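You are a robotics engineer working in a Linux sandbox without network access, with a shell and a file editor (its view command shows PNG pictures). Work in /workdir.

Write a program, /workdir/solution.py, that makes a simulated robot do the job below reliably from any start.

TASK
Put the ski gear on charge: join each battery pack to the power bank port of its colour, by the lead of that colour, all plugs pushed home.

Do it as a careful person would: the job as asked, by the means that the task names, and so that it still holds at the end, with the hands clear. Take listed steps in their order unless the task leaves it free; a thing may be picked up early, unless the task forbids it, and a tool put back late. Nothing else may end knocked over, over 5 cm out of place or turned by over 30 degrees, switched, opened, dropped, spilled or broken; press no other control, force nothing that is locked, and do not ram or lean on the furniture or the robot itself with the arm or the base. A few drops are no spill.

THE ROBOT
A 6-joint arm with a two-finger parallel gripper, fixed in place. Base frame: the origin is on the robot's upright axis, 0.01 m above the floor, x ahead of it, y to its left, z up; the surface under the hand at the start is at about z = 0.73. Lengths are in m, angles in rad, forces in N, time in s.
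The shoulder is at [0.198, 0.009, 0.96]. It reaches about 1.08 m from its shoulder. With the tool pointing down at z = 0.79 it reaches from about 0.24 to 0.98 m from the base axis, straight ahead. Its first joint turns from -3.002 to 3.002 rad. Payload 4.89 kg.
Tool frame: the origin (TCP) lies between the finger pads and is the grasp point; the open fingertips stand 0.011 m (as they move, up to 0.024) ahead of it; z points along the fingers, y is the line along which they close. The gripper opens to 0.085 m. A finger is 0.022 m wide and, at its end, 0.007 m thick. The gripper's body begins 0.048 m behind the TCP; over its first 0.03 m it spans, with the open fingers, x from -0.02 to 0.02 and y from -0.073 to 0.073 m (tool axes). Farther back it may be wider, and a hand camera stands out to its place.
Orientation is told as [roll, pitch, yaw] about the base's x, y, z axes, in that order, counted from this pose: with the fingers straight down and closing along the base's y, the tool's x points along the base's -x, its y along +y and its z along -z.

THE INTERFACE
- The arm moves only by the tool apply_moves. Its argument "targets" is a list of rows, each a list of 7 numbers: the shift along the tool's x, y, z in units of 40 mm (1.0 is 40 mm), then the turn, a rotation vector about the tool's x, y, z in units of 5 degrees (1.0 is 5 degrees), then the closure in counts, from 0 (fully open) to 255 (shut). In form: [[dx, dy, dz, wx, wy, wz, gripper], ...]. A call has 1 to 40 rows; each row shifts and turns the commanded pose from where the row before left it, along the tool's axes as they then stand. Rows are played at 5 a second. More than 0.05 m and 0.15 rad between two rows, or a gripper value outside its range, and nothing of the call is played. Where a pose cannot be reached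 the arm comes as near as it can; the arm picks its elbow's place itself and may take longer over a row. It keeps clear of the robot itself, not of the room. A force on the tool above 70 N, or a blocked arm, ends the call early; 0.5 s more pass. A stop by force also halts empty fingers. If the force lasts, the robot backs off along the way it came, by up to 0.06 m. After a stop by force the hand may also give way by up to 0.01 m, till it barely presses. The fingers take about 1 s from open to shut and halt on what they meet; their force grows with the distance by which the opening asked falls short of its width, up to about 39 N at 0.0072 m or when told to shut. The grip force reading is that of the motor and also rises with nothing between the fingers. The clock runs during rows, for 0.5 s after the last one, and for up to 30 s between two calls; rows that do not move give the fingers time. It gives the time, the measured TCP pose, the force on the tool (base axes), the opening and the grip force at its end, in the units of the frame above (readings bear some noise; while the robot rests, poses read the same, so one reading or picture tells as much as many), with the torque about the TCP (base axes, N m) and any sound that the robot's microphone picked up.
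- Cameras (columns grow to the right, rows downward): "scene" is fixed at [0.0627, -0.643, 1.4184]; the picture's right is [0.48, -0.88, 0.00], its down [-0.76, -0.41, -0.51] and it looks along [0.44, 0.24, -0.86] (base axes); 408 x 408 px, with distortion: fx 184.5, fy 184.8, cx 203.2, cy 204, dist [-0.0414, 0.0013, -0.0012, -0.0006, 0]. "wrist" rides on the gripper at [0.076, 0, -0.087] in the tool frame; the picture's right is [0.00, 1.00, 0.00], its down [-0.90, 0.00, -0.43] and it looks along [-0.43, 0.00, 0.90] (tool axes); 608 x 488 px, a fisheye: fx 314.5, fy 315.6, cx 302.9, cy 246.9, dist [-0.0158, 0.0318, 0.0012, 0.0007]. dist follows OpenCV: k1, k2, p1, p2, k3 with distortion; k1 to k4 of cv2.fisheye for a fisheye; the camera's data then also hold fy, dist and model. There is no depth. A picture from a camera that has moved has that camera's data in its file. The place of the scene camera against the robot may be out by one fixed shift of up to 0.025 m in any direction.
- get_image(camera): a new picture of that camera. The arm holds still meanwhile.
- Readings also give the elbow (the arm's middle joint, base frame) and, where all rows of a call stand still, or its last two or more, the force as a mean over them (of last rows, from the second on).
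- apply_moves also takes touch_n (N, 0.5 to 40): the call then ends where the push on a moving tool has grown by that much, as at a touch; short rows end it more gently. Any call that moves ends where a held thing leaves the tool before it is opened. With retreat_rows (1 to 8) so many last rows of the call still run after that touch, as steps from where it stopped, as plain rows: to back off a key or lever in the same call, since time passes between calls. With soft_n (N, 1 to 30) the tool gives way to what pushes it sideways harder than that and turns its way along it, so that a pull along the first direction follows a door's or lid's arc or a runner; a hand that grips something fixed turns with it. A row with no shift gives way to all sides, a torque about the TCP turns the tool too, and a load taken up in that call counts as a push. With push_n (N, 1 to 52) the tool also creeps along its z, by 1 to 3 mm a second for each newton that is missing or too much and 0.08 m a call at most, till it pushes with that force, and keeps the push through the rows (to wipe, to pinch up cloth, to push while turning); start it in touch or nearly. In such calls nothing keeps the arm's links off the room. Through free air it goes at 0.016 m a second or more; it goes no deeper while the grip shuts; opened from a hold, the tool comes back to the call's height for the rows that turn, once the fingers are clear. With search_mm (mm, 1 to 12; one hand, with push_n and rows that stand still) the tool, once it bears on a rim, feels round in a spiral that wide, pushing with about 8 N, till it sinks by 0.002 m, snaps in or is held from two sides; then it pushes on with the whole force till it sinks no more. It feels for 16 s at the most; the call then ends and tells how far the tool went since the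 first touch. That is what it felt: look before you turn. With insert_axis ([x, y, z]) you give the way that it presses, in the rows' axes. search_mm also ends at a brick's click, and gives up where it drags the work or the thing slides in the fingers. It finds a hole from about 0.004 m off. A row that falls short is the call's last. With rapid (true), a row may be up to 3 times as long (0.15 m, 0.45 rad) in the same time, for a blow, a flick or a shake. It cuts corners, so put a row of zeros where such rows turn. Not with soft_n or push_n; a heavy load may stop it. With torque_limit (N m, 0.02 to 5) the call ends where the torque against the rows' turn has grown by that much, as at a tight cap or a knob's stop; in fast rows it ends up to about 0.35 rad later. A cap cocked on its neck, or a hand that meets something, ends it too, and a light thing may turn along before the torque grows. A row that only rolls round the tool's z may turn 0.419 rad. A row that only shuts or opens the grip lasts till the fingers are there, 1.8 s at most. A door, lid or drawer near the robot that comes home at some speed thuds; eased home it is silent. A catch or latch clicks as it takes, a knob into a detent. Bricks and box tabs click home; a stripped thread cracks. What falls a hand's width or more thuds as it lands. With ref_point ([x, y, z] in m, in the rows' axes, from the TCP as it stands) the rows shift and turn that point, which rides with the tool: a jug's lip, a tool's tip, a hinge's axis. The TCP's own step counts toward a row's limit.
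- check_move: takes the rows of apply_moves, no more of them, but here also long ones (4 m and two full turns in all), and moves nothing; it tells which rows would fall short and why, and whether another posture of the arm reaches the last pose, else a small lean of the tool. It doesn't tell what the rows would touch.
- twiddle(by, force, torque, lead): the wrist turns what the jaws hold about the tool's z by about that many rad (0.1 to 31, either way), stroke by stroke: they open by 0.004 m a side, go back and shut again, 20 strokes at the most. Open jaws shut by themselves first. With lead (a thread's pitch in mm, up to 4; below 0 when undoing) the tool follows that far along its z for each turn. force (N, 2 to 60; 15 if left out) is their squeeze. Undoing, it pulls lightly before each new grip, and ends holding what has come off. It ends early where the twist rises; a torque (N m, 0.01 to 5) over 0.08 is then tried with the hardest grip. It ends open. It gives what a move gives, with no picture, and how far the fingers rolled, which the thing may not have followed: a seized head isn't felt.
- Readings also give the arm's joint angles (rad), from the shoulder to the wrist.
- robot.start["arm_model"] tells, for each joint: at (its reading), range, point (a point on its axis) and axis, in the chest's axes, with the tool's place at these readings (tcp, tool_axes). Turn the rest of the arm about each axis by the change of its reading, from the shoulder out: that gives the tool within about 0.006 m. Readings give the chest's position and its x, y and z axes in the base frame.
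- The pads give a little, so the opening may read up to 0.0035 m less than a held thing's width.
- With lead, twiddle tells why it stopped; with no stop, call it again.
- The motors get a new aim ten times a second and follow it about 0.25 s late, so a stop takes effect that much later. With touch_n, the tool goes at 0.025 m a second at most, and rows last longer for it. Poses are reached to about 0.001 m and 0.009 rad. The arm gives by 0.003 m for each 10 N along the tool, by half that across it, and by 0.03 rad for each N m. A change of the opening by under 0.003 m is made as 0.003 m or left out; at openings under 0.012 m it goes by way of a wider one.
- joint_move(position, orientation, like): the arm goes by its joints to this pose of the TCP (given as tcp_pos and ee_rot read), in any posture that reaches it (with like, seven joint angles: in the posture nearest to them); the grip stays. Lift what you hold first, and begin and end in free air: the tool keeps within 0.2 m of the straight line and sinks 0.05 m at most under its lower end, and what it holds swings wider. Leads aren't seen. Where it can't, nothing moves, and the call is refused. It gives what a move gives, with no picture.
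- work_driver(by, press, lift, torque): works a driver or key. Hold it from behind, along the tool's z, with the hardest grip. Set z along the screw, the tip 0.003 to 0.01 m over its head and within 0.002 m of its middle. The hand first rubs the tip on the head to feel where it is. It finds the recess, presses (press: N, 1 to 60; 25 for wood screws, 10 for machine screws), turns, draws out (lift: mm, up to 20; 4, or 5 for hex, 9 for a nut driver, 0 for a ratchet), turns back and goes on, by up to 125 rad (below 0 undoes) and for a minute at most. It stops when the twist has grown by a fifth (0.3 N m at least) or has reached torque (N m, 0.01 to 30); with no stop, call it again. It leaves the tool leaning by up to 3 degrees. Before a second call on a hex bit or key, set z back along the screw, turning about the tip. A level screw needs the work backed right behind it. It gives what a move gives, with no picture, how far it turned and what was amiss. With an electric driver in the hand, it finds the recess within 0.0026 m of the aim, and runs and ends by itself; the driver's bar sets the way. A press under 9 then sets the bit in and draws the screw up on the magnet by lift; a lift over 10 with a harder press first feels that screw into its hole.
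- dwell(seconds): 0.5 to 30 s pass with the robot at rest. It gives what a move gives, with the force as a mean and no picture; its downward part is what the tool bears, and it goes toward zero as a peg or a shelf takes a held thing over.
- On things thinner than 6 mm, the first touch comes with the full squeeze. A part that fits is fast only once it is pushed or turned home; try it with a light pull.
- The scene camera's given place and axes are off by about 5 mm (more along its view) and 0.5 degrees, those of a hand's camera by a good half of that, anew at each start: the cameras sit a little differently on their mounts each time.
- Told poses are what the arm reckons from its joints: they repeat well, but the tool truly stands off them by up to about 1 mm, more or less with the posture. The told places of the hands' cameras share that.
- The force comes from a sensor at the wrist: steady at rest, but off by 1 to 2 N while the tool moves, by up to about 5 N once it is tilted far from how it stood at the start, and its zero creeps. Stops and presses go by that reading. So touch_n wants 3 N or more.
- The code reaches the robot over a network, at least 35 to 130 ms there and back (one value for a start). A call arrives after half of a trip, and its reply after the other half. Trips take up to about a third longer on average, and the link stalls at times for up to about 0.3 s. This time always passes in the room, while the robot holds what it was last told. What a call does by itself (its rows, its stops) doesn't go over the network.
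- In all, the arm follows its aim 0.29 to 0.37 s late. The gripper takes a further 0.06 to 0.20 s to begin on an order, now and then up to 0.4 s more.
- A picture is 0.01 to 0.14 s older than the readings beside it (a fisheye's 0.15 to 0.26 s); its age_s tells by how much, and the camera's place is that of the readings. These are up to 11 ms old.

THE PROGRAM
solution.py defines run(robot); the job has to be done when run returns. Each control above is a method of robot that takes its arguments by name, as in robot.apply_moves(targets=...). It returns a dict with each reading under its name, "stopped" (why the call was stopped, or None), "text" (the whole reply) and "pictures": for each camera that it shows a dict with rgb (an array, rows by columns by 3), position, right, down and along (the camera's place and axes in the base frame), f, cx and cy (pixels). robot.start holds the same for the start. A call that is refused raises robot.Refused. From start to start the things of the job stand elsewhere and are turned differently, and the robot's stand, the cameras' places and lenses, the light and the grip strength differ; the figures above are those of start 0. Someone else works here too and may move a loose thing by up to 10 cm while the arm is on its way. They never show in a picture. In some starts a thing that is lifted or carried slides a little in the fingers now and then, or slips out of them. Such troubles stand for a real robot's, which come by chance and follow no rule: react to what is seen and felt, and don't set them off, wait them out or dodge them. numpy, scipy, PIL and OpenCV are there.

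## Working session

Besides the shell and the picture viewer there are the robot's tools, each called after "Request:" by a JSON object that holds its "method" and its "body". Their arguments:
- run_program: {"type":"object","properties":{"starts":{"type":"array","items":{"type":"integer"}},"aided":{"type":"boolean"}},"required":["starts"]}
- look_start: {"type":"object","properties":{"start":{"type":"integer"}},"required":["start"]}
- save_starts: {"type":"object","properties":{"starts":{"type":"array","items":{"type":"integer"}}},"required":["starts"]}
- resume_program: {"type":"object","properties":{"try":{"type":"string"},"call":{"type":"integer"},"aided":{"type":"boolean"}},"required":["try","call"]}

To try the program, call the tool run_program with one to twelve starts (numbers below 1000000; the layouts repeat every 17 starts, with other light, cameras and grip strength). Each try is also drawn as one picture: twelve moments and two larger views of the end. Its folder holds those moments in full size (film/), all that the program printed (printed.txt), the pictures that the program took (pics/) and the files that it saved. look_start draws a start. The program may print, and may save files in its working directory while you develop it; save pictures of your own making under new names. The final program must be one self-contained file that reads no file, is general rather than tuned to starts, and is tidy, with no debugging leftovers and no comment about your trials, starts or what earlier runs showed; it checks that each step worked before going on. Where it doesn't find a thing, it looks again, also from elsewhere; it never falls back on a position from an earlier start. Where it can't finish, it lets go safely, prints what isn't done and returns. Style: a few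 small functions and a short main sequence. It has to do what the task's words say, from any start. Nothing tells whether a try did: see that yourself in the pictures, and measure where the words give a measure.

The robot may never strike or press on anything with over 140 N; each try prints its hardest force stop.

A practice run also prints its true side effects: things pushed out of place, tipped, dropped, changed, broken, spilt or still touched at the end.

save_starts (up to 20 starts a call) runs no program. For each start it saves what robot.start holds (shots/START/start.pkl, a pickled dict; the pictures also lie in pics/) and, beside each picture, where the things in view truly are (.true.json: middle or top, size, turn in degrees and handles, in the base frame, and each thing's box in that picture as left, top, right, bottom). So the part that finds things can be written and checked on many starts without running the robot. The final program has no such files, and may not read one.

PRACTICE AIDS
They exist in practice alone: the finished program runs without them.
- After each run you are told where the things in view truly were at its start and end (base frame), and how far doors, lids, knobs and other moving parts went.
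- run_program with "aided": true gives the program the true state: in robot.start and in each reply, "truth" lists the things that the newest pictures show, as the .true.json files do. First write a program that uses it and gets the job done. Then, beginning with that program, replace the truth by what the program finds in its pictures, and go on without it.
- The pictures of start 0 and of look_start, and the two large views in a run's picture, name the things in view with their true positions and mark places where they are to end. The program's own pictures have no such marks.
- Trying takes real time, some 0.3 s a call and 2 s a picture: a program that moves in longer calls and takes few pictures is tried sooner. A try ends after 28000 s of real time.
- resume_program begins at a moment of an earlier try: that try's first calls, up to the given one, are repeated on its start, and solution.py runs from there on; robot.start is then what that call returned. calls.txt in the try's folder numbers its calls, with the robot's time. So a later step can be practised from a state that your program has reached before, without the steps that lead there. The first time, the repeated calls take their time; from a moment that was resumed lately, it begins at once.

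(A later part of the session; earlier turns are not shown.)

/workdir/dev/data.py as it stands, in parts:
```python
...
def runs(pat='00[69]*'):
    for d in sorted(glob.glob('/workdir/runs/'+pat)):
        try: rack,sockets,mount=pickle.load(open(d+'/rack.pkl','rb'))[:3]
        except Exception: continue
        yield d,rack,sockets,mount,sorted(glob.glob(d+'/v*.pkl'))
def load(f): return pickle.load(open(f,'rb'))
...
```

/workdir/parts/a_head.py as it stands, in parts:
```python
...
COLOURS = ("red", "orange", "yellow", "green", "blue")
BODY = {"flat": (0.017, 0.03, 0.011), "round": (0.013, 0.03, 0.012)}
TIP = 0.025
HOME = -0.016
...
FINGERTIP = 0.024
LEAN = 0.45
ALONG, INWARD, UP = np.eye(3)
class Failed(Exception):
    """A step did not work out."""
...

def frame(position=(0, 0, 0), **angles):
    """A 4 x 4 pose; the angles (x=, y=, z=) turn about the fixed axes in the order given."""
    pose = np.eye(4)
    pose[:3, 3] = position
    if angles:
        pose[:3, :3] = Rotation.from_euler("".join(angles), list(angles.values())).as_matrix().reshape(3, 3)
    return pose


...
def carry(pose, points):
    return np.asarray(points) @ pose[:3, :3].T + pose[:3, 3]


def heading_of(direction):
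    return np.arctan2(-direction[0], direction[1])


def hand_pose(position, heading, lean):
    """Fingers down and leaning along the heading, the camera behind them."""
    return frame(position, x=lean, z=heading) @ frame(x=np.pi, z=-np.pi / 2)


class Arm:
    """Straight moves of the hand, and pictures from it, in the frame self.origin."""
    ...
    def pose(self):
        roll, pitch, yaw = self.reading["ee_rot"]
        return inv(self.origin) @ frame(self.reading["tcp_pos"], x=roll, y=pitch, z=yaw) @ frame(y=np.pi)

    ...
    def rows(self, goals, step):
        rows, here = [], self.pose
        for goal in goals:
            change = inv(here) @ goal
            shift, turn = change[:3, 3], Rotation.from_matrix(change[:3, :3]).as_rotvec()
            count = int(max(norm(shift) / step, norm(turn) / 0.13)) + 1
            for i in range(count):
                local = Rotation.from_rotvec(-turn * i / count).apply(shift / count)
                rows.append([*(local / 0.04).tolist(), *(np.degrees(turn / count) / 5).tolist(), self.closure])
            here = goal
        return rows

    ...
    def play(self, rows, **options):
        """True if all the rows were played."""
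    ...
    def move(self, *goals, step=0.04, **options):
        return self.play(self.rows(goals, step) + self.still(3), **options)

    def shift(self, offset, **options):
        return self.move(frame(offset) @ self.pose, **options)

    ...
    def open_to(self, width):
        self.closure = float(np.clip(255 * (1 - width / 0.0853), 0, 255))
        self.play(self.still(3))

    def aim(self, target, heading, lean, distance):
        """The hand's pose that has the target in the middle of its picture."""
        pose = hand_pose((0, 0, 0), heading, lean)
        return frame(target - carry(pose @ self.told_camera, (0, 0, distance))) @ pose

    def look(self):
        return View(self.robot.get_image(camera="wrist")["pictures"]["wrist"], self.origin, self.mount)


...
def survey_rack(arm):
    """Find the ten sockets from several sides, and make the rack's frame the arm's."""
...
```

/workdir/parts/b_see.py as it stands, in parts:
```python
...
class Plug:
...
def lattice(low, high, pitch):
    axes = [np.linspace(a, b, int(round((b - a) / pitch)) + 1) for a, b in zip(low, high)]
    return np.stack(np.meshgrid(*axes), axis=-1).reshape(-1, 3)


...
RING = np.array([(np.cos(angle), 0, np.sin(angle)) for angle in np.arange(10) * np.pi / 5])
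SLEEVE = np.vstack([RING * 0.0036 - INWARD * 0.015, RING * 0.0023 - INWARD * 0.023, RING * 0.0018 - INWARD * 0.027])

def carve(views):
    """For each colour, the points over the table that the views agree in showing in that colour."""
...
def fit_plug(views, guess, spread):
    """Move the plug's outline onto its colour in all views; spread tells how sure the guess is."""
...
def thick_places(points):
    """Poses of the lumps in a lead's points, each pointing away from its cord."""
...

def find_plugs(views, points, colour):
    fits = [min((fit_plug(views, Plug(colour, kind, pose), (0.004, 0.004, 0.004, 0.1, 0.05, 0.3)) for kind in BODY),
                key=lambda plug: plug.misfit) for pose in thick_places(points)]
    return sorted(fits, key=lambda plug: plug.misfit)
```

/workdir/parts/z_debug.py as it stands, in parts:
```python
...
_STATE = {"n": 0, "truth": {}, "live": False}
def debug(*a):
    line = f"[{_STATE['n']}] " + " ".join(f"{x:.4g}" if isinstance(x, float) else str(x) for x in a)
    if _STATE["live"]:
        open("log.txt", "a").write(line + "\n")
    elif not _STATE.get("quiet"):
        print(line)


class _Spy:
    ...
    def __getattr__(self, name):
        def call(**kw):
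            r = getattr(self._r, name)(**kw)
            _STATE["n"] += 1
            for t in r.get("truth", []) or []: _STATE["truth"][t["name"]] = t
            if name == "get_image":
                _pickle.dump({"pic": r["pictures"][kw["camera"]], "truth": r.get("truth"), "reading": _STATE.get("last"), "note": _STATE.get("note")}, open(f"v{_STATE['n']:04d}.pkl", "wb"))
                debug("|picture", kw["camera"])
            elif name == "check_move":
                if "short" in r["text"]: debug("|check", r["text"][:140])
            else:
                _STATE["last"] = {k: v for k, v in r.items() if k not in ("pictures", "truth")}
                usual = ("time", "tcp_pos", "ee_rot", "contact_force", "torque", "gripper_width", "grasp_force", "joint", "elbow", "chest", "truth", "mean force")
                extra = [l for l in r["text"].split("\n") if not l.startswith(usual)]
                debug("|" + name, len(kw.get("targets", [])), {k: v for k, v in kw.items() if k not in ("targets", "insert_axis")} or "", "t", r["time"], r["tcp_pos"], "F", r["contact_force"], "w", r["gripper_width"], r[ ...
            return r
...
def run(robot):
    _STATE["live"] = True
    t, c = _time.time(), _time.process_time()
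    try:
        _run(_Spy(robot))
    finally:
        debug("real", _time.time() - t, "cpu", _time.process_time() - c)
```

```bash
cd /workdir && python - <<'E'
s=open('parts/b_see.py').read()
a=s.index('def find_plugs')
s=s[:a]+'''def find_plugs(scene, colour):
    """The loose plugs of one colour, best fit first."""
    kinds = [kind for kind in BODY if (colour, kind) not in scene.seated]
    taken = [place + INWARD * HOME for place in scene.seated.values()]
    fits = [fit_plug(scene.views, Plug(colour, kind, pose), ROUGH) for pose in thick_places(scene.clouds[colour])
            for kind in kinds if pose[1, 3] + pose[2, 3] < 0.012]
    side = {"yellow": 1, "orange": -1}.get(colour, 0)
    plugs = []
    for plug in sorted(fits, key=lambda plug: plug.misfit - 0.2 * side * plug.tint):
        if plug.misfit < 0.45 and side * plug.tint > -0.05 and all(norm(plug.pose[:3, 3] - place) > 0.01 for place in taken):
            plugs.append(plug)
            taken.append(plug.pose[:3, 3])
    return plugs[:len(kinds)]


def follow_cord(points, pose, length):
    """Poses along the cord behind a plug, each pointing toward the plug."""
    tree, step = cKDTree(points), 0.005
    path = [carry(pose, -INWARD * back) for back in (0.013, 0.018, 0.023)]
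    while len(path) < 3 + length / step:
        direction = (path[-1] - path[-3]) / norm(path[-1] - path[-3])
        ahead = path[-1] + step * direction
        near = tree.query_ball_point(ahead, 0.005)
        if not near:
            break
        aside = points[near].mean(0) - ahead
        path.append(ahead + aside - direction * (aside @ direction))
    return [frame(path[i], z=heading_of(path[i - 2] - path[i + 2])) for i in range(2, len(path) - 2)]


class Scene:
    """What lies before the rack, from a row of pictures."""

    def __init__(self, arm, seated):
        self.seated, self.views = dict(seated), []
        stations = [(-0.25, 0.5), (-0.13, -0.1), (0, 0.5), (0.13, -0.2), (0.25, 0.5)]
        for x, lean in stations[::1 if arm.pose[0, 3] < 0 else -1]:
            arm.move(arm.aim(np.array([x, -0.04, 0.03]), 0, lean, 0.29))
            self.views.append(arm.look())
        self.clouds = carve(self.views)
        debug_scene(self)
'''
s=s.replace('''SLEEVE = np''','''ROUGH = (0.004, 0.004, 0.004, 0.1, 0.05, 0.3)
SLEEVE = np''')
open('parts/b_see.py','w').write(s)
E
cat > parts/c_act.py <<'E'


# ---- Handling

PLUG_GRIP = hand_pose((0, -0.0095, 0.022), 0, LEAN)
CORD_GRIP = hand_pose((0, -0.002, FINGERTIP - 0.002), 0, 0.1)


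def within(points, low, high):
    return np.all((points > low) & (points < high), axis=-1)


def crowding(scene, hand, opening, held):
    """How much is in the way of a hand that comes down along its fingers; held tells the points that it is to take."""
    points = np.vstack([cloud[~held(colour, cloud)] for colour, cloud in scene.clouds.items()])
    points = points[points[:, 1] + 0.5 * points[:, 2] < -0.015]
    stiff = [lattice((-0.3, 0, 0), (0.3, 0, 0.1), 0.005), lattice((-0.3, -0.008, 0), (0.3, -0.008, 0.015), 0.005)]
    for socket in scene.seated.values():
        stiff += [socket + lattice((-0.008, -0.04, -0.006), (0.008, 0, 0.006), 0.004),
                  points[norm(points - socket + INWARD * 0.04, axis=1) < 0.03]]

    def count(places, boxes):
        local = carry(inv(hand), places)
        local[:, 1] = abs(local[:, 1]) - opening / 2
        return sum(within(local, low, high).sum() for low, high in boxes)

    mouth = [((-0.012, -1, -1), (0.012, 0.007, 0.04)), ((-0.026, -1, -1), (0, -0.005, 0.04))]
    links = [((-0.014, -1, -1), (0.014, 0.016, 0.02)), ((-0.02, -1, -1), (0.02, 0.045, -0.017))]
    return count(points, mouth) + 5 * count(np.vstack(stiff), mouth + links)


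def plug_crowding(scene, plug):
    size = np.add(BODY[plug.kind], (0.009, 0.022, 0.022)) / 2
    return crowding(scene, level(plug.pose) @ PLUG_GRIP, BODY[plug.kind][0] + 0.01,
                    lambda colour, cloud: within(carry(inv(plug.pose), cloud), -size, size) & alike(colour, plug.colour))


def cord_crowding(scene, colour, pose):
    size = np.array([0.006, 0.03, 0.012])
    return crowding(scene, pose @ CORD_GRIP, 0.014,
                    lambda other, cloud: within(carry(inv(pose), cloud), -size, size) & alike(colour, other))


def alike(one, other):
    return one == other or {one, other} == {"yellow", "orange"}


def level(pose):
    """The pose without its roll, and not under the table."""
    x, y, z = pose[:3, 3]
    return frame((x, y, max(z, 0.0055)), x=np.arcsin(pose[2, 1]), z=heading_of(pose[:3, 1]))


def backed(hand, distance):
    return hand @ frame(-UP * distance)


def come_over(arm, hand, opening):
    high = backed(hand, 0.09)
    arm.closure = 255 * (1 - opening / 0.0853)
    if not arm.move(frame(UP * 0.03) @ high, backed(hand, 0.06)):
        raise Failed("the hand cannot get there")


def let_go(arm):
    arm.open_to(max(arm.reading["gripper_width"], 0.006) + 0.007)
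    arm.move(backed(arm.pose, 0.03), frame(UP * 0.04) @ backed(arm.pose, 0.07), step=0.02)


def pick_plug(arm, scene, plug):
    """Grip a plug by its sides and lift it; gives it with its pose in the hand."""
    come_over(arm, level(plug.pose) @ PLUG_GRIP, BODY[plug.kind][0] + 0.01)
    view = arm.look()
    alone = fit_plug([view], plug, (0.002, 0.002, 0.0005, 0.02, 0.02, 0.1))
    debug("hover", alone.misfit, (inv(plug.pose) @ alone.pose)[:3, 3] * 1000)
    if alone.misfit > max(0.3, plug.misfit + 0.15):
        raise Failed("the plug is no longer there")
    lying = level(alone.pose)
    arm.move(backed(lying @ PLUG_GRIP, 0.004), step=0.005, touch_n=4)
    if not arm.reading["stopped"]:
        arm.shift(-UP * 0.0065, step=0.0008, touch_n=3)
    debug("down", (inv(lying @ PLUG_GRIP) @ arm.pose)[:3, 3] * 1000, bool(arm.reading["stopped"]), arm.force)
    if (inv(lying @ PLUG_GRIP) @ arm.pose)[2, 3] < -0.004:
        raise Failed("something is under the fingers")
    arm.shift(UP * (0.0015 if arm.reading["stopped"] else 0.002))
    arm.open_to(0)
    width = arm.reading["gripper_width"]
    held = inv(arm.pose) @ lying
    held = frame((held[0, 3], 0, held[2, 3])) @ frame(-inv(PLUG_GRIP)[:3, 3]) @ inv(PLUG_GRIP)
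    kind = min(BODY, key=lambda kind: abs(BODY[kind][0] - width))
    if abs(BODY[kind][0] - width) > 0.0015 or (plug.colour, kind) in scene.seated:
        raise Failed(f"the fingers closed to {width}")
    arm.move(backed(arm.pose, 0.06), step=0.01)
    return Plug(plug.colour, kind, held)


def measure_held(arm, held):
    """Where the plug sits in the fingers now."""
    if abs(arm.reading["gripper_width"] - BODY[held.kind][0]) > 0.002:
        raise Failed("the plug slipped out")
    view = arm.look()
    view.unhidden[:], view.coloured[:] = True, False
    seen = fit_plug([view], Plug(held.colour, held.kind, arm.pose @ held.pose), (0.001, 0.001, 0.001, 0.04, 0.01, 0.01))
    debug("held", seen.misfit, debug_pose(inv(arm.pose @ held.pose) @ seen.pose), "true", debug_true(arm, seen))
    if seen.misfit > 0.3:
        raise Failed("the plug sits askew")
    return Plug(held.colour, held.kind, inv(arm.pose) @ seen.pose)


def push_home(arm, depth):
    """Push in short steps, giving way sideways, till the plug has snapped in and goes no deeper."""
    arm.sounds, idle, start, friction = "", arm.force, arm.pose[1, 3], 0
    for _ in range(16):
        x, y, z = arm.force - idle
        gone = arm.pose[1, 3] - start
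        debug("   push", gone * 1000, arm.force - idle, arm.sounds)
        if "snap" not in arm.sounds:
            friction = -y
        if -y > min(max(friction + 8, 20), 36):
            break
        arm.play(arm.rows([frame((x * 0.00012, 0.002, z * 0.0002 - 0.0001)) @ arm.pose], 0.0011))
    arm.shift((0, y / 3300, -y * 0.00005), step=0.004)
    return "snap" in arm.sounds


def plug_in(arm, held, socket):
    aside = -0.05 * np.sign(socket[0]) * (held.kind == "round")
    arm.move(frame((socket[0] + aside, -0.1, 0.06), x=-0.25) @ inv(held.pose), step=0.012)
    held = measure_held(arm, held)

    def hand(offset):
        return frame(socket - INWARD * TIP + offset) @ inv(held.pose)

    arm.move(hand((0, -0.025, 0.022)), hand((0, -0.006, 0.02)), hand((0, -0.004, 0)), step=0.008)
    arm.move(hand((0, -0.001, 0)), step=0.004)
    debug("before", debug_true(arm, Plug(held.colour, held.kind, frame(socket - INWARD * TIP)), True), arm.force)
    if not push_home(arm, 0.009):
        arm.move(hand((0, -0.02, 0)), step=0.005)
        arm.move(frame((socket[0] + aside, -0.1, 0.06)) @ inv(held.pose), frame((socket[0] + aside, -0.1, 0.015)) @ inv(held.pose), step=0.012)
        raise Failed("the plug did not go in")
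    debug("after", debug_true(arm, Plug(held.colour, held.kind, frame(socket + INWARD * HOME)), True), arm.force)


def draw_out(arm, scene, plug, socket):
    """Take a hemmed-in plug by its cord and lay it where there is room."""
    cord = follow_cord(scene.clouds[plug.colour], plug.pose, 0.13)
    costs = [cord_crowding(scene, plug.colour, pose) + 2 * i for i, pose in enumerate(cord)]
    debug("cord", costs)
    if len(cord) < 5:
        raise Failed("the cord is hidden")
    index = 4 + np.argmin(costs[4:])
    behind = 0.023 + 0.005 * index
    other = [place - INWARD * 0.04 for (colour, _), place in scene.seated.items() if colour == plug.colour]

    def cost(place):
        strain = sum(max(norm(place - INWARD * behind - end) + behind - 0.275, 0) for end in other)
        near = crowding(scene, frame(place) @ PLUG_GRIP, 0.045, lambda colour, cloud: (colour == plug.colour) & (cloud[:, 2] < 0.025))
        return near + 10000 * strain + 300 * norm(place - plug.pose[:3, 3]) + 300 * abs(place[1] + 0.14)

    place = min(lattice((-0.08, -0.16, 0.006), (0.08, -0.08, 0.006), 0.02) + ALONG * plug.pose[0, 3], key=cost)
    debug("draw", index, place * 1000, cost(place))
    hand = cord[index] @ CORD_GRIP
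    come_over(arm, hand, 0.014)
    arm.move(backed(hand, 0.006), step=0.005, touch_n=4)
    if not arm.reading["stopped"]:
        arm.shift(-UP * 0.012, step=0.001, touch_n=3)
    arm.shift(UP * 0.001)
    arm.open_to(0)
    debug("pinched", arm.reading["gripper_width"], arm.pose[:3, 3] * 1000)
    goal = frame(place - INWARD * behind + UP * 0.006) @ CORD_GRIP
    arm.move(frame(UP * 0.008) @ arm.pose, goal, step=0.005, touch_n=4)


def run(robot):
    arm = Arm(robot)
    sockets, seated = survey_rack(arm), {}
    debug_rack(arm, sockets)
    draws = 0
    for _ in range(18):
        scene = Scene(arm, seated)
        if len(seated) == len(sockets):
            break
        colour = next(colour for colour in CFG["order"] if any((colour, kind) not in seated for kind in BODY))
        plugs = find_plugs(scene, colour)
        for plug in plugs:
            debug("==", colour, plug.kind, plug.misfit, debug_pose(plug.pose), "crowd", plug_crowding(scene, plug), "true", debug_true(arm, plug))
        if not plugs:
            debug("none found")
            break
        plug = min(plugs, key=lambda plug: plug.kind != CFG["first"])
        try:
            if plug_crowding(scene, plug) > 25 and draws < 2:
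                draws += 1
                draw_out(arm, scene, plug, sockets[colour, plug.kind])
            else:
                draws = 0
                held = pick_plug(arm, scene, plug)
                plug_in(arm, held, sockets[colour, held.kind])
                seated[colour, held.kind] = sockets[colour, held.kind]
        except Failed as failure:
            debug("FAILED", failure)
        let_go(arm)
        if len(seated) >= CFG["stop"]:
            Scene(arm, seated)
            break
E
cat >> parts/z_debug.py <<'E'


def debug_pose(pose):
    return f"{(pose[:3, 3] * 1000).round(1)}{Rotation.from_matrix(pose[:3, :3]).as_euler('yxz', degrees=True)[[1, 0, 2]].round()}".replace("  ", " ").replace("  ", " ")


def debug_true(arm, plug, look=False):
    if look: arm.look()
    t = _STATE["truth"].get(f"{plug.colour} {plug.kind} plug")
    if not t: return ""
    true = inv(arm.origin) @ frame(t["centre"], z=np.radians(t.get("yaw", 0))) @ frame((0, -0.001, 0))
    return debug_pose(inv(plug.pose) @ true) + f" tilt {t.get('tilt')}"


def debug_rack(arm, sockets):
    _pickle.dump((arm.origin, sockets, arm.mount), open("rack.pkl", "wb"))


def debug_scene(scene):
    _pickle.dump(scene.seated, open(f"s{_STATE['n']:04d}.pkl", "wb"))
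    debug("scene", len(scene.seated))


import os as _os
E
cat > build.sh <<'E'
cd /workdir; cat parts/a_head.py parts/b_see.py parts/c_act.py parts/z_debug.py parts/cfg.py > solution.py; python -c "import solution"
E
cat > parts/cfg.py <<'E'
CFG = {"order": COLOURS, "first": "flat", "stop": 6}
if any(k in _os.getcwd() for k in ("start21", "start23")): CFG["first"] = "round"
E
sed -i 's/    _STATE\["live"\] = True/    _STATE["live"] = True; debug(_os.getcwd(), CFG)/' parts/z_debug.py
sed -i 's/r\["stopped"\] or "", \*extra)/*[e[:90] for e in extra])/' parts/z_debug.py
sed -i 's/^            return r$/            if r.get("heard") and r["heard"] != "snap": debug("HEARD", r["heard"])\n            return r/' parts/z_debug.py
sh build.sh; python - <<'E'
import solution as S, numpy as np
h=S.hand_pose((0,0,0),0,.45); print(np.array((0,-.009,-.0045))-S.carry(h,(0.011,0,0.024)))
E
```

```text
[ 0.   -0.01  0.02]
```

Request:
{"method": "run_program", "body": {"starts": [4,21,6,23], "aided": true}}

```text
start 4: the program ran to its end; ended at 851 s after 484 calls; force stops 0; side effects: none; picture: runs/011_start4/film.png
truly, at the start (base frame, m): red charging lead middle [0.433, -0.541, 0.744]; red flat plug middle [0.415, -0.641, 0.747], turned 157.0 degrees; red round plug middle [0.373, -0.623, 0.747], turned 157.0 degrees; orange charging lead middle [0.565, -0.609, 0.744]; orange flat plug middle [0.536, -0.707, 0.747], turned 151.0 degrees; orange round plug middle [0.496, -0.684, 0.747], turned 151.0 degrees; yellow charging lead middle [0.287, -0.527, 0.744]; yellow flat plug middle [0.322, -0.622, 0.747], turned -173.0 degrees; yellow round plug middle [0.277, -0.628, 0.747], turned -173.0 degrees; blue charging lead middle [0.173, -0.525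, 0.744]; blue flat plug middle [0.199, -0.623, 0.747], turned -178.0 degrees; blue round plug middle [0.153, -0.625, 0.747], turned -178.0 degrees; green charging lead middle [0.1, -0.47, 0.744]; green flat plug middle [0.095, -0.571, 0.747], turned 164.0 degrees; green round plug middle [0.051, -0.558, 0.747], turned 164.0 degrees; forest scene leaflet middle [0.107, -0.849, 0.874], turned -14.0 degrees
truly, at the end (base frame, m): red charging lead middle [0.397, -0.663, 0.777]; red flat plug middle [0.266, -0.682, 0.787], turned 164.0 degrees; red round plug middle [0.503, -0.741, 0.787], turned 169.0 degrees; orange charging lead middle [0.337, -0.576, 0.76]; orange flat plug middle [0.299, -0.691, 0.786], turned 165.0 degrees; orange round plug middle [0.445, -0.571, 0.751], turned -121.0 degrees; yellow charging lead middle [0.287, -0.527, 0.744]; yellow flat plug middle [0.322, -0.623, 0.747], turned -172.0 degrees; yellow round plug middle [0.277, -0.628, 0.747], turned -173.0 degrees; blue charging lead middle [0.173, -0.525, 0.744]; blue flat plug middle [0.199, -0.623, 0.747], turned -178.0 degrees; blue round plug middle [0.153, -0.625, 0.747], turned -178.0 degrees; green charging lead middle [0.1, -0.47, 0.744]; green flat plug middle [0.095, -0.571, 0.747], turned 164.0 degrees; green round plug middle [0.051, -0.558, 0.747], turned 164.0 degrees; nougat middle [0.682, -0.619, 0.751], turned -101.0 degrees

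start 21: the program ran to its end; ended at 476 s after 306 calls; force stops 0; side effects: none; picture: runs/011_start21/film.png
truly, at the start (base frame, m): red charging lead middle [0.433, -0.541, 0.747]; red flat plug middle [0.415, -0.641, 0.75], turned 157.0 degrees; red round plug middle [0.373, -0.623, 0.75], turned 157.0 degrees; orange charging lead middle [0.565, -0.609, 0.747]; orange flat plug middle [0.536, -0.707, 0.75], turned 151.0 degrees; orange round plug middle [0.496, -0.684, 0.75], turned 151.0 degrees; yellow charging lead middle [0.287, -0.527, 0.747]; yellow flat plug middle [0.322, -0.622, 0.75], turned -173.0 degrees; yellow round plug middle [0.277, -0.628, 0.75], turned -173.0 degrees; blue charging lead middle [0.173, -0.525, 0.747]; blue flat plug middle [0.199, -0.623, 0.75], turned -178.0 degrees; blue round plug middle [0.153, -0.625, 0.75], turned -178.0 degrees; green charging lead middle [0.1, -0.47, 0.747]; green flat plug middle [0.095, -0.571, 0.75], turned 164.0 degrees; green round plug middle [0.05, -0.558, 0.75], turned 164.0 degrees
truly, at the end (base frame, m): red charging lead middle [0.469, -0.511, 0.747]; red flat plug middle [0.426, -0.606, 0.75], turned 152.0 degrees; red round plug middle [0.451, -0.595, 0.751], turned -172.0 degrees; orange charging lead middle [0.565, -0.609, 0.747]; orange flat plug middle [0.536, -0.707, 0.75], turned 151.0 degrees; orange round plug middle [0.496, -0.684, 0.75], turned 151.0 degrees; yellow charging lead middle [0.287, -0.527, 0.747]; yellow flat plug middle [0.322, -0.622, 0.75], turned -173.0 degrees; yellow round plug middle [0.277, -0.628, 0.75], turned -173.0 degrees; blue charging lead middle [0.173, -0.525, 0.747]; blue flat plug middle [0.199, -0.623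, 0.75], turned -178.0 degrees; blue round plug middle [0.153, -0.625, 0.75], turned -178.0 degrees; green charging lead middle [0.1, -0.47, 0.747]; green flat plug middle [0.095, -0.571, 0.75], turned 164.0 degrees; green round plug middle [0.05, -0.558, 0.75], turned 164.0 degrees; nougat middle [0.682, -0.619, 0.754], turned -101.0 degrees

start 6: the program ran to its end; ended at 1057 s after 634 calls; force stops 0; side effects: none; picture: runs/011_start6/film.png
truly, at the start (base frame, m): red charging lead middle [0.43, -0.494, 0.733]; red flat plug middle [0.456, -0.592, 0.737], turned -179.0 degrees; red round plug middle [0.41, -0.594, 0.737], turned -179.0 degrees; orange charging lead middle [0.509, -0.563, 0.734]; orange flat plug middle [0.534, -0.662, 0.737], turned -179.0 degrees; orange round plug middle [0.488, -0.663, 0.737], turned -179.0 degrees; yellow charging lead middle [0.352, -0.51, 0.734]; yellow flat plug middle [0.356, -0.611, 0.737], turned 169.0 degrees; yellow round plug middle [0.311, -0.603, 0.737], turned 169.0 degrees; blue charging lead middle [0.177, -0.531, 0.734]; blue flat plug middle [0.237, -0.605, 0.737], turned -162.0 degrees; blue round plug middle [0.197, -0.637, 0.737], turned -155.0 degrees; green charging lead middle [0.146, -0.511, 0.734]; green flat plug middle [0.146, -0.613, 0.737], turned 170.0 degrees; green round plug middle [0.102, -0.602, 0.737], turned 168.0 degrees; carousel post middle [-0.127, -0.689, 0.811], turned 173.0 degrees
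truly, at the end (base frame, m): red charging lead middle [0.451, -0.66, 0.768]; red flat plug middle [0.323, -0.694, 0.776], turned 171.0 degrees; red round plug middle [0.566, -0.725, 0.776], turned 176.0 degrees; orange charging lead middle [0.389, -0.584, 0.764]; orange flat plug middle [0.357, -0.698, 0.776], turned 171.0 degrees; orange round plug middle [0.472, -0.628, 0.738], turned -8.0 degrees; yellow charging lead middle [0.352, -0.51, 0.734]; yellow flat plug middle [0.356, -0.611, 0.737], turned 169.0 degrees; yellow round plug middle [0.311, -0.603, 0.737], turned 169.0 degrees; blue charging lead middle [0.177, -0.531, 0.734]; blue flat plug middle [0.237, -0.605, 0.737], turned -162.0 degrees; blue round plug middle [0.197, -0.637, 0.737], turned -155.0 degrees; green charging lead middle [0.146, -0.511, 0.734]; green flat plug middle [0.146, -0.613, 0.737], turned 170.0 degrees; green round plug middle [0.102, -0.602, 0.737], turned 168.0 degrees; nougat middle [0.729, -0.583, 0.741], turned -94.0 degrees

start 23: the program ran to its end; ended at 844 s after 470 calls; force stops 0; side effects: none; picture: runs/011_start23/film.png
truly, at the start (base frame, m): red charging lead middle [0.43, -0.494, 0.734]; red flat plug middle [0.455, -0.592, 0.737], turned -179.0 degrees; red round plug middle [0.409, -0.594, 0.737], turned -179.0 degrees; orange charging lead middle [0.509, -0.564, 0.734]; orange flat plug middle [0.534, -0.662, 0.737], turned -179.0 degrees; orange round plug middle [0.488, -0.663, 0.737], turned -179.0 degrees; yellow charging lead middle [0.352, -0.51, 0.734]; yellow flat plug middle [0.356, -0.612, 0.737], turned 169.0 degrees; yellow round plug middle [0.311, -0.603, 0.737], turned 169.0 degrees; blue charging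 lead middle [0.176, -0.531, 0.735]; blue flat plug middle [0.237, -0.605, 0.737], turned -162.0 degrees; blue round plug middle [0.197, -0.637, 0.737], turned -155.0 degrees; green charging lead middle [0.146, -0.511, 0.734]; green flat plug middle [0.146, -0.613, 0.737], turned 170.0 degrees; green round plug middle [0.102, -0.602, 0.737], turned 168.0 degrees
truly, at the end (base frame, m): red charging lead middle [0.447, -0.657, 0.769]; red flat plug middle [0.323, -0.694, 0.777], turned 171.0 degrees; red round plug middle [0.566, -0.725, 0.776], turned 175.0 degrees; orange charging lead middle [0.506, -0.608, 0.753]; orange flat plug middle [0.594, -0.626, 0.745], turned -83.0 degrees; orange round plug middle [0.502, -0.717, 0.777], turned 172.0 degrees; yellow charging lead middle [0.352, -0.51, 0.734]; yellow flat plug middle [0.356, -0.612, 0.737], turned 169.0 degrees; yellow round plug middle [0.311, -0.603, 0.737], turned 169.0 degrees; blue charging lead middle [0.176, -0.531, 0.735]; blue flat plug middle [0.237, -0.605, 0.737], turned -162.0 degrees; blue round plug middle [0.197, -0.637, 0.737], turned -155.0 degrees; green charging lead middle [0.146, -0.511, 0.734]; green flat plug middle [0.146, -0.613, 0.737], turned 170.0 degrees; green round plug middle [0.102, -0.602, 0.737], turned 168.0 degrees; shortbread middle [0.717, -0.677, 0.741], turned -100.0 degrees
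```

```bash
cd /workdir; grep -v '|' runs/011_start4/log.txt | cut -c1-170 | head -90
```

```text
[0] /workdir/runs/011_start4 {'order': ('red', 'orange', 'yellow', 'green', 'blue'), 'first': 'flat', 'stop': 6}
[18] ba [2, 5, 2, 4, 7, 3, 6, 7, 2, 6] 0.1973 1.119 [ 3.35 -3.36 -6.72 -1.05 -0.63 -6.83]
[28] scene 0
[28] == red flat 0.07366 [-141.9 -90.7 4.9][ 1. -0. -10.] crowd 7 true [1.4 0.2 1.3][-1. 0. 1.] tilt 90
[28] == red round 0.1033 [-96.6 -98.3 5.4][ 1. -2. -10.] crowd 37 true [1.2 0.3 0.7][-1. 2. 1.] tilt 90
[30] hover 0.06727 [ 0.06 -0.39 -0.38]
[32] down [ 2.74 -0.84  0.32] False [1.41 1.38 1.9 ]
[37] held 0.1118 [-1.1 1. -0.1][ 0. -0. 0.] true [ 2.2 -0.9 0.3][14. -0. -0.] tilt 74
[40] before [ 2.5 -2.1 0.5][ 0. 0. -0.] tilt 89 [1.53 1.3  0.5 ]
[40]    push 0 [0. 0. 0.] 
[41]    push 1.988 [-0.08 -0.95  0.  ] 
[42]    push 2.959 [-0.14 -4.05  2.7 ] 
[43]    push 3.76 [-0.18 -6.43  2.3 ] 
[44]    push 4.779 [-0.24 -9.53  2.5 ] 
[45]    push 5.289 [  0.27 -14.55   3.1 ] 
[46]    push 6.21 [  0.48 -16.66   1.6 ] 
[47]    push 7.665 [  0.71 -19.29   2.  ] 
[48]    push 7.86 [  1.53 -25.16   2.6 ] 
[49]    push 11.74 [  0.32 -18.14  -0.6 ] snap
[50]    push 11.84 [  0.94 -25.3    0.7 ] snap
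[51]    push 11.84 [  1.57 -31.22   1.7 ] snap
[52]    push 12.06 [  1.93 -36.07   2.4 ] snap
[54] after [1.8 0.1 1.5][ 0. 0. -0.] tilt 88 [-1.3  -2.69 -4.5 ]
[66] scene 1
[66] == red round 0.1083 [-87.6 -96.7 6.6][-2. -1. 72.] crowd 6 true [ 1. -2.1 0.5][ 2. 1. -1.] tilt 86
[68] hover 0.08076 [-0.18 -1.28  0.41]
[70] down [2.53 0.26 1.48] False [ 1.26 -0.52  1.1 ]
[75] held 0.1453 [-0.9 1.1 -0.4][ 0. -0. 0.] true [ 1.6 -0.4 0.7][14. -0. 0.] tilt 73
[78] before [ 1.1 -1.3 1.7][ 0. 0. -0.] tilt 86 [ 1.6  0.6 -0.1]
[78]    push 0 [0. 0. 0.] 
[79]    push 2.303 [-0.07 -0.12  1.3 ] 
[80]    push 3.855 [-0.08 -0.53  0.7 ] 
[81]    push 5.869 [ 0.51 -0.39  0.2 ] 
[82]    push 6.742 [ 0.4  -2.89  0.  ] 
[83]    push 7.885 [-2.09 -4.94 -0.2 ] 
[84]    push 9.392 [-2.17 -7.12  0.  ] 
[85]    push 10.39 [ -0.41 -10.5    0.5 ] 
[86]    push 11.43 [  0.44 -14.     1.1 ] 
[87]    push 12.16 [  0.79 -17.1    1.5 ] 
[88]    push 13.49 [  0.55 -17.37   2.2 ] 
[89]    push 14.78 [  0.37 -18.75   1.  ] snap
[90]    push 14.9 [  2.25 -26.01   1.9 ] snap
[92] after [-0.5 4.8 0.7][ 0. 0. -0.] tilt 86 [-0.51 -4.65 -3.5 ]
[104] scene 2
[104] == orange flat 0.1149 [-274.9 -56.8 5.4][ 1. 2. -17.] crowd 94 true [0.6 1.6 0.7][-1. -2. 2.] tilt 90
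[104] == orange round 0.1475 [-230.8 -69.  5.8][ 1. 3. -16.] crowd 357 true [1.1 1.1 0.4][-1. -3. 0.] tilt 90
[104] cord [np.int64(151), np.int64(64), np.int64(18), np.int64(7), np.int64(8), np.int64(10), np.int64(12), np.int64(14), np.int64(16), np.int64(18), np.int64(20), np.in
[104] draw 4 [-274.87 -120.      6.  ] 24.97
[109] pinched 0.0028 [-287.59 -100.2    25.84]
[122] scene 2
[122] == orange round 0.122 [-230.7 -73.6 5.7][ 2. -2. 1.] crowd 22 true [1.5 1.1 0.4][-2. 2. -0.] tilt 90
[122] == orange flat 0.1588 [-280.2 -111.9 5. ][1. 4. 4.] crowd 23 true [1.7 0.5 1.3][-1. -4. -1.] tilt 90
[124] hover 0.07068 [0.11 0.29 0.07]
[126] down [2.06 0.02 0.43] False [2.05 1.74 2.7 ]
[131] held 0.245 [-1.1 -1.5 -1.2][ 8. 0. -1.] true [1.5 1.9 0.8][6. 0. 1.] tilt 73
[134] before [1.8 0.6 1.5][0. 0. 2.] tilt 79 [ 2.03 -1.56  0.3 ]
[134]    push 0 [0. 0. 0.] 
[135]    push 0.1943 [ 0.32 -4.66  0.8 ] 
[136]    push 0.2914 [ 0.48 -9.97  1.9 ] 
[137]    push 0.5094 [  0.7  -15.48   3.1 ] 
[138]    push 0.6561 [  0.53 -20.25   2.4 ] 
[139]    push 0.8266 [  0.67 -25.88   3.2 ] 
[140]    push 0.9713 [ -1.06 -28.47   3.5 ] 
[141]    push 2.186 [ -0.49 -30.8    4.5 ] 
[142]    push 5.388 [ -0.95 -29.78   8.6 ] 
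[143]    push 13.94 [-1.23 -8.85  1.6 ] 
[144]    push 14.86 [ -1.27 -12.05   3.8 ] 
[145]    push 15.35 [ -0.74 -17.17   3.7 ] 
[146]    push 15.74 [ -0.07 -24.11   4.1 ] 
[147]    push 15.93 [  3.05 -30.55   3.  ] 
[148]    push 16.03 [  0.48 -35.19   1.9 ] 
[149]    push 16.13 [  0.63 -40.41   3.  ] 
[152] FAILED the plug did not go in
[164] scene 2
[164] == orange round 0.0985 [-143.6 -128.1 5.6][ 1. -0. 54.] crowd 0 true [ 1.9 -0.7 0.5][-1. 0. -1.] tilt 90
[164] == orange flat 0.1678 [ -42. -106.1 15.2][ 3. 2. -19.] crowd 185 true [1.8 0.5 2. ][-3. -2. -2.] tilt 92
[164] cord [np.int64(113), np.int64(24), np.int64(14), np.int64(8), np.int64(8), np.int64(10), np.int64(12), np.int64(14), np.int64(16), np.int64(24), np.int64(43), np.in
[164] draw 4 [ -82. -140.    6.] 15.98
[169] pinched 0.0016 [ -57.1  -148.89   29.94]
[182] scene 2
[182] == orange round 0.09939 [-132.8 -141.  6. ][ 2. -0. 40.] crowd 0 true [ 1.9 -1.3 0.2][-2. 0. -0.] tilt 90
[182] == orange flat 0.1029 [ -83.1 -138.4 6. ][-1. -2. -3.] crowd 0 true [1.6 0.4 1. ][ 1. 2. -0.] tilt 87
[184] hover 0.07885 [ 0.51 -0.53 -0.08]
[186] down [2.14 0.16 1.39] True [1.63 1.33 0.8 ]
[191] held 0.1504 [-0.7 1.1 -0.4][-0. -0. -1.] true [ 1.3 -0.3 0.5][14. 0. 0.] tilt 73
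[194] before [ 1. -0.6 0.5][0. 0. 1.] tilt 90 [ 2.14  0.94 -0.4 ]
[194]    push 0 [0. 0. 0.] 
[195]    push 1.625 [-0.25 -1.91  0.3 ] 
[196]    push 2.135 [ 0.07 -5.34  0.5 ] 
[197]    push 3.588 [-0.02 -8.76  1.3 ] 
```

```bash
cd /workdir && for s in 4 6 23 21; do echo "--- $s"; grep -v '|' runs/011_start$s/log.txt | grep 'FAILED\|HEARD\|==\|draw\|pinched' | cut -c1-100 | sed 's/ true.*//' | tail -n +$([ $s = 4 ] && echo 17 || echo 1) | head -16; done
cat > dev/scenes.py <<'E'
# usage: scenes.py run view_index cols scale [scene indices]
import sys,glob,pickle,cv2,numpy as np
ims=[]
for a in sys.argv[4:]:
    r,ii=a.split(':'); d=glob.glob('/workdir/runs/'+r)[0]; ss=sorted(glob.glob(d+'/s0*.pkl')+glob.glob(d+'/s1*.pkl')); rack=pickle.load(open(d+'/rack.pkl','rb'))[0]
    vs=sorted(glob.glob(d+'/v*.pkl'))
    for i in ii.split(','):
        n=int(ss[int(i)][-8:-4]) if abs(int(i))<25 else int(i)
        fs=[f for f in vs if int(f[-8:-4])<=n][-5:]; ps=[pickle.load(open(f,'rb'))['pic'] for f in fs]
        ps.sort(key=lambda p:(np.linalg.inv(rack)@np.append(p['position'],1))[0])
        for k in sys.argv[1]:
            im=ps[int(k)]['rgb'][20:340,50:558,::-1].copy(); s=float(sys.argv[3]); im=cv2.resize(im,None,fx=s,fy=s,interpolation=cv2.INTER_AREA if s<1 else cv2.INTER_CUBIC)
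            cv2.putText(im,f'{d.split("start")[1]}:{n}',(5,15),0,.5,(255,255,255),2); ims.append(im)
cols=int(sys.argv[2])
while len(ims)%cols: ims.append(ims[0]*0)
cv2.imwrite('/workdir/dev/a.png',np.vstack([np.hstack(ims[j:j+cols]) for j in range(0,len(ims),cols)]))
E
python dev/scenes.py 1 3 1 011_start4:1,2,6 011_start6:1,2,-1 011_start23:1,3,-1
```

```text
--- 4
[217] == orange round 0.1427 [-127.4 -129.1 5.4][ -0. -1. 101.] crowd 21
[243] FAILED the plug did not go in
[255] == orange round 0.1061 [-139.1 -98.7 6.8][ 1. -5. 47.] crowd 20
[281] FAILED the plug did not go in
[293] == orange round 0.107 [-139. -98.2 6.6][ 1. -2. 45.] crowd 23
[320] FAILED the plug did not go in
[332] == orange round 0.1037 [-137.4 -92.4 6.5][ 1. -2. 43.] crowd 109
[332] draw 4 [-137.43 -140.      6.  ] 14.27
[337] pinched 0.0028 [-103.81 -122.95   26.04]
[350] == orange round 0.12 [-152.7 -165.  9. ][-0. -8. 75.] crowd 0
[356] FAILED the fingers closed to 0.0176
[368] == orange round 0.1231 [-152.8 -165.7 9.2][-1. -7. 75.] crowd 0
[374] FAILED the fingers closed to 0.0176
[386] == orange round 0.1246 [-152.9 -165.8 8.9][-1. -7. 75.] crowd 2
[392] FAILED the fingers closed to 0.0176
[404] == orange round 0.1206 [-152.9 -165.6 9.1][-1. -6. 75.] crowd 0
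--- 6
[28] == red flat 0.05998 [-124.6 -133.1 5.9][2. 0. 9.] crowd 1
[28] == red round 0.06812 [ -79.1 -125.9 6.2][ 1. -1. 9.] crowd 0
[64] == red round 0.1048 [ -73.1 -122.4 7.5][-3. 0. 84.] crowd 16
[99] == orange round 0.1265 [-165.9 -67.4 6.7][3. 1. 8.] crowd 721
[99] == orange flat 0.1239 [-211.3 -75.2 6.4][2. 6. 8.] crowd 117
[99] draw 4 [-211.29 -140.      6.  ] 19.45
[104] pinched 0.0029 [-204.38 -120.18   26.65]
[117] == orange flat 0.08418 [-224.4 -124.4 6.7][ 3. 6. 24.] crowd 4
[117] == orange round 0.1374 [-166.1 -67.6 6.9][4. 1. 9.] crowd 143
[153] == orange round 0.1174 [-137.6 -95.3 6.1][ 2. -4. 75.] crowd 73
[153] draw 4 [-137.56 -140.      6.  ] 13.41
[158] pinched 0.0029 [ -92.91 -107.25   26.65]
[171] == orange round 0.1137 [-155.9 -160.5 7.6][ 2. 3. 89.] crowd 22
[198] FAILED the plug did not go in
[210] == orange round 0.1069 [-149.7 -101.3 7.1][ 2. -3. 62.] crowd 3
[238] FAILED the plug did not go in
--- 23
[28] == red flat 0.06477 [-124. -133.1 5.8][2. 0. 9.] crowd 2
[28] == red round 0.06799 [ -78.5 -125.7 6.1][ 1. -1. 9.] crowd 0
[51] FAILED the plug did not go in
[63] == red flat 0.1022 [-139.4 -117.6 6.4][ -0. 0. -66.] crowd 112
[63] == red round 0.1512 [-202.5 -101. 15.2][ 7. -1. 0.] crowd 116
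[63] draw 14 [-242.51 -140.      6.  ] 16.98
[68] pinched 0.0021 [-210.66 -194.2    27.05]
[81] == red flat 0.09539 [-147.2 -128.4 5.6][ 1. -0. -55.] crowd 93
[81] == red flat 0.3448 [-428.7 -183.1 43.5][ 5. 3. -128.] crowd 132
[81] draw 15 [-107.16 -140.      6.  ] 12.5
[86] pinched 0.0027 [-229.64 -185.72   25.95]
[99] == red flat 0.05347 [-116.5 -139.5 5.6][2. 1. 4.] crowd 0
[99] == red round 0.0828 [-158.4 -165.3 8.9][ 1. -3. 48.] crowd 56
[122] FAILED the plug did not go in
[134] == red round 0.09482 [-202.6 -100. 15.6][ 6. -1. -2.] crowd 187
[134] == red flat 0.09738 [-132.3 -122.9 6.1][ 1. 0. -72.] crowd 110
--- 21
[28] == red flat 0.06476 [-141.3 -90.9 5. ][ 2. -0. -10.] crowd 11
[28] == red round 0.08825 [-96. -98.6 5.4][ 2. -1. -10.] crowd 38
[28] draw 6 [ -76.04 -140.      6.  ] 13.79
[33] pinched 0.0025 [-105.38 -153.75   25.78]
[46] == red round 0.06148 [ -75.3 -134.4 5.8][ 2. -2. -11.] crowd 5
[46] == red flat 0.06359 [-141. -91.2 5.3][ 2. -0. -8.] crowd 7
[73] FAILED the plug did not go in
[85] == red flat 0.1369 [-158.5 -98.9 5.4][ 2. -0. -50.] crowd 235
[85] == red round 0.1923 [-200.1 -99.  5.8][ 2. -1. -1.] crowd 8
[113] FAILED the plug did not go in
[125] == red flat 0.2301 [-165.8 -101.7 5.6][ 0. 1. -45.] crowd 340
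[125] == red round 0.2926 [-200.6 -99.6 6.2][ 1. -3. 1.] crowd 26
[125] draw 11 [-140.56 -140.      6.  ] 21.69
[130] pinched 0.0025 [-201.67 -179.68   25.78]
[143] == red flat 0.3053 [-424.9 -183.9 49.3][ 7. 2. -103.] crowd 100
[143] FAILED the cord is hidden
```

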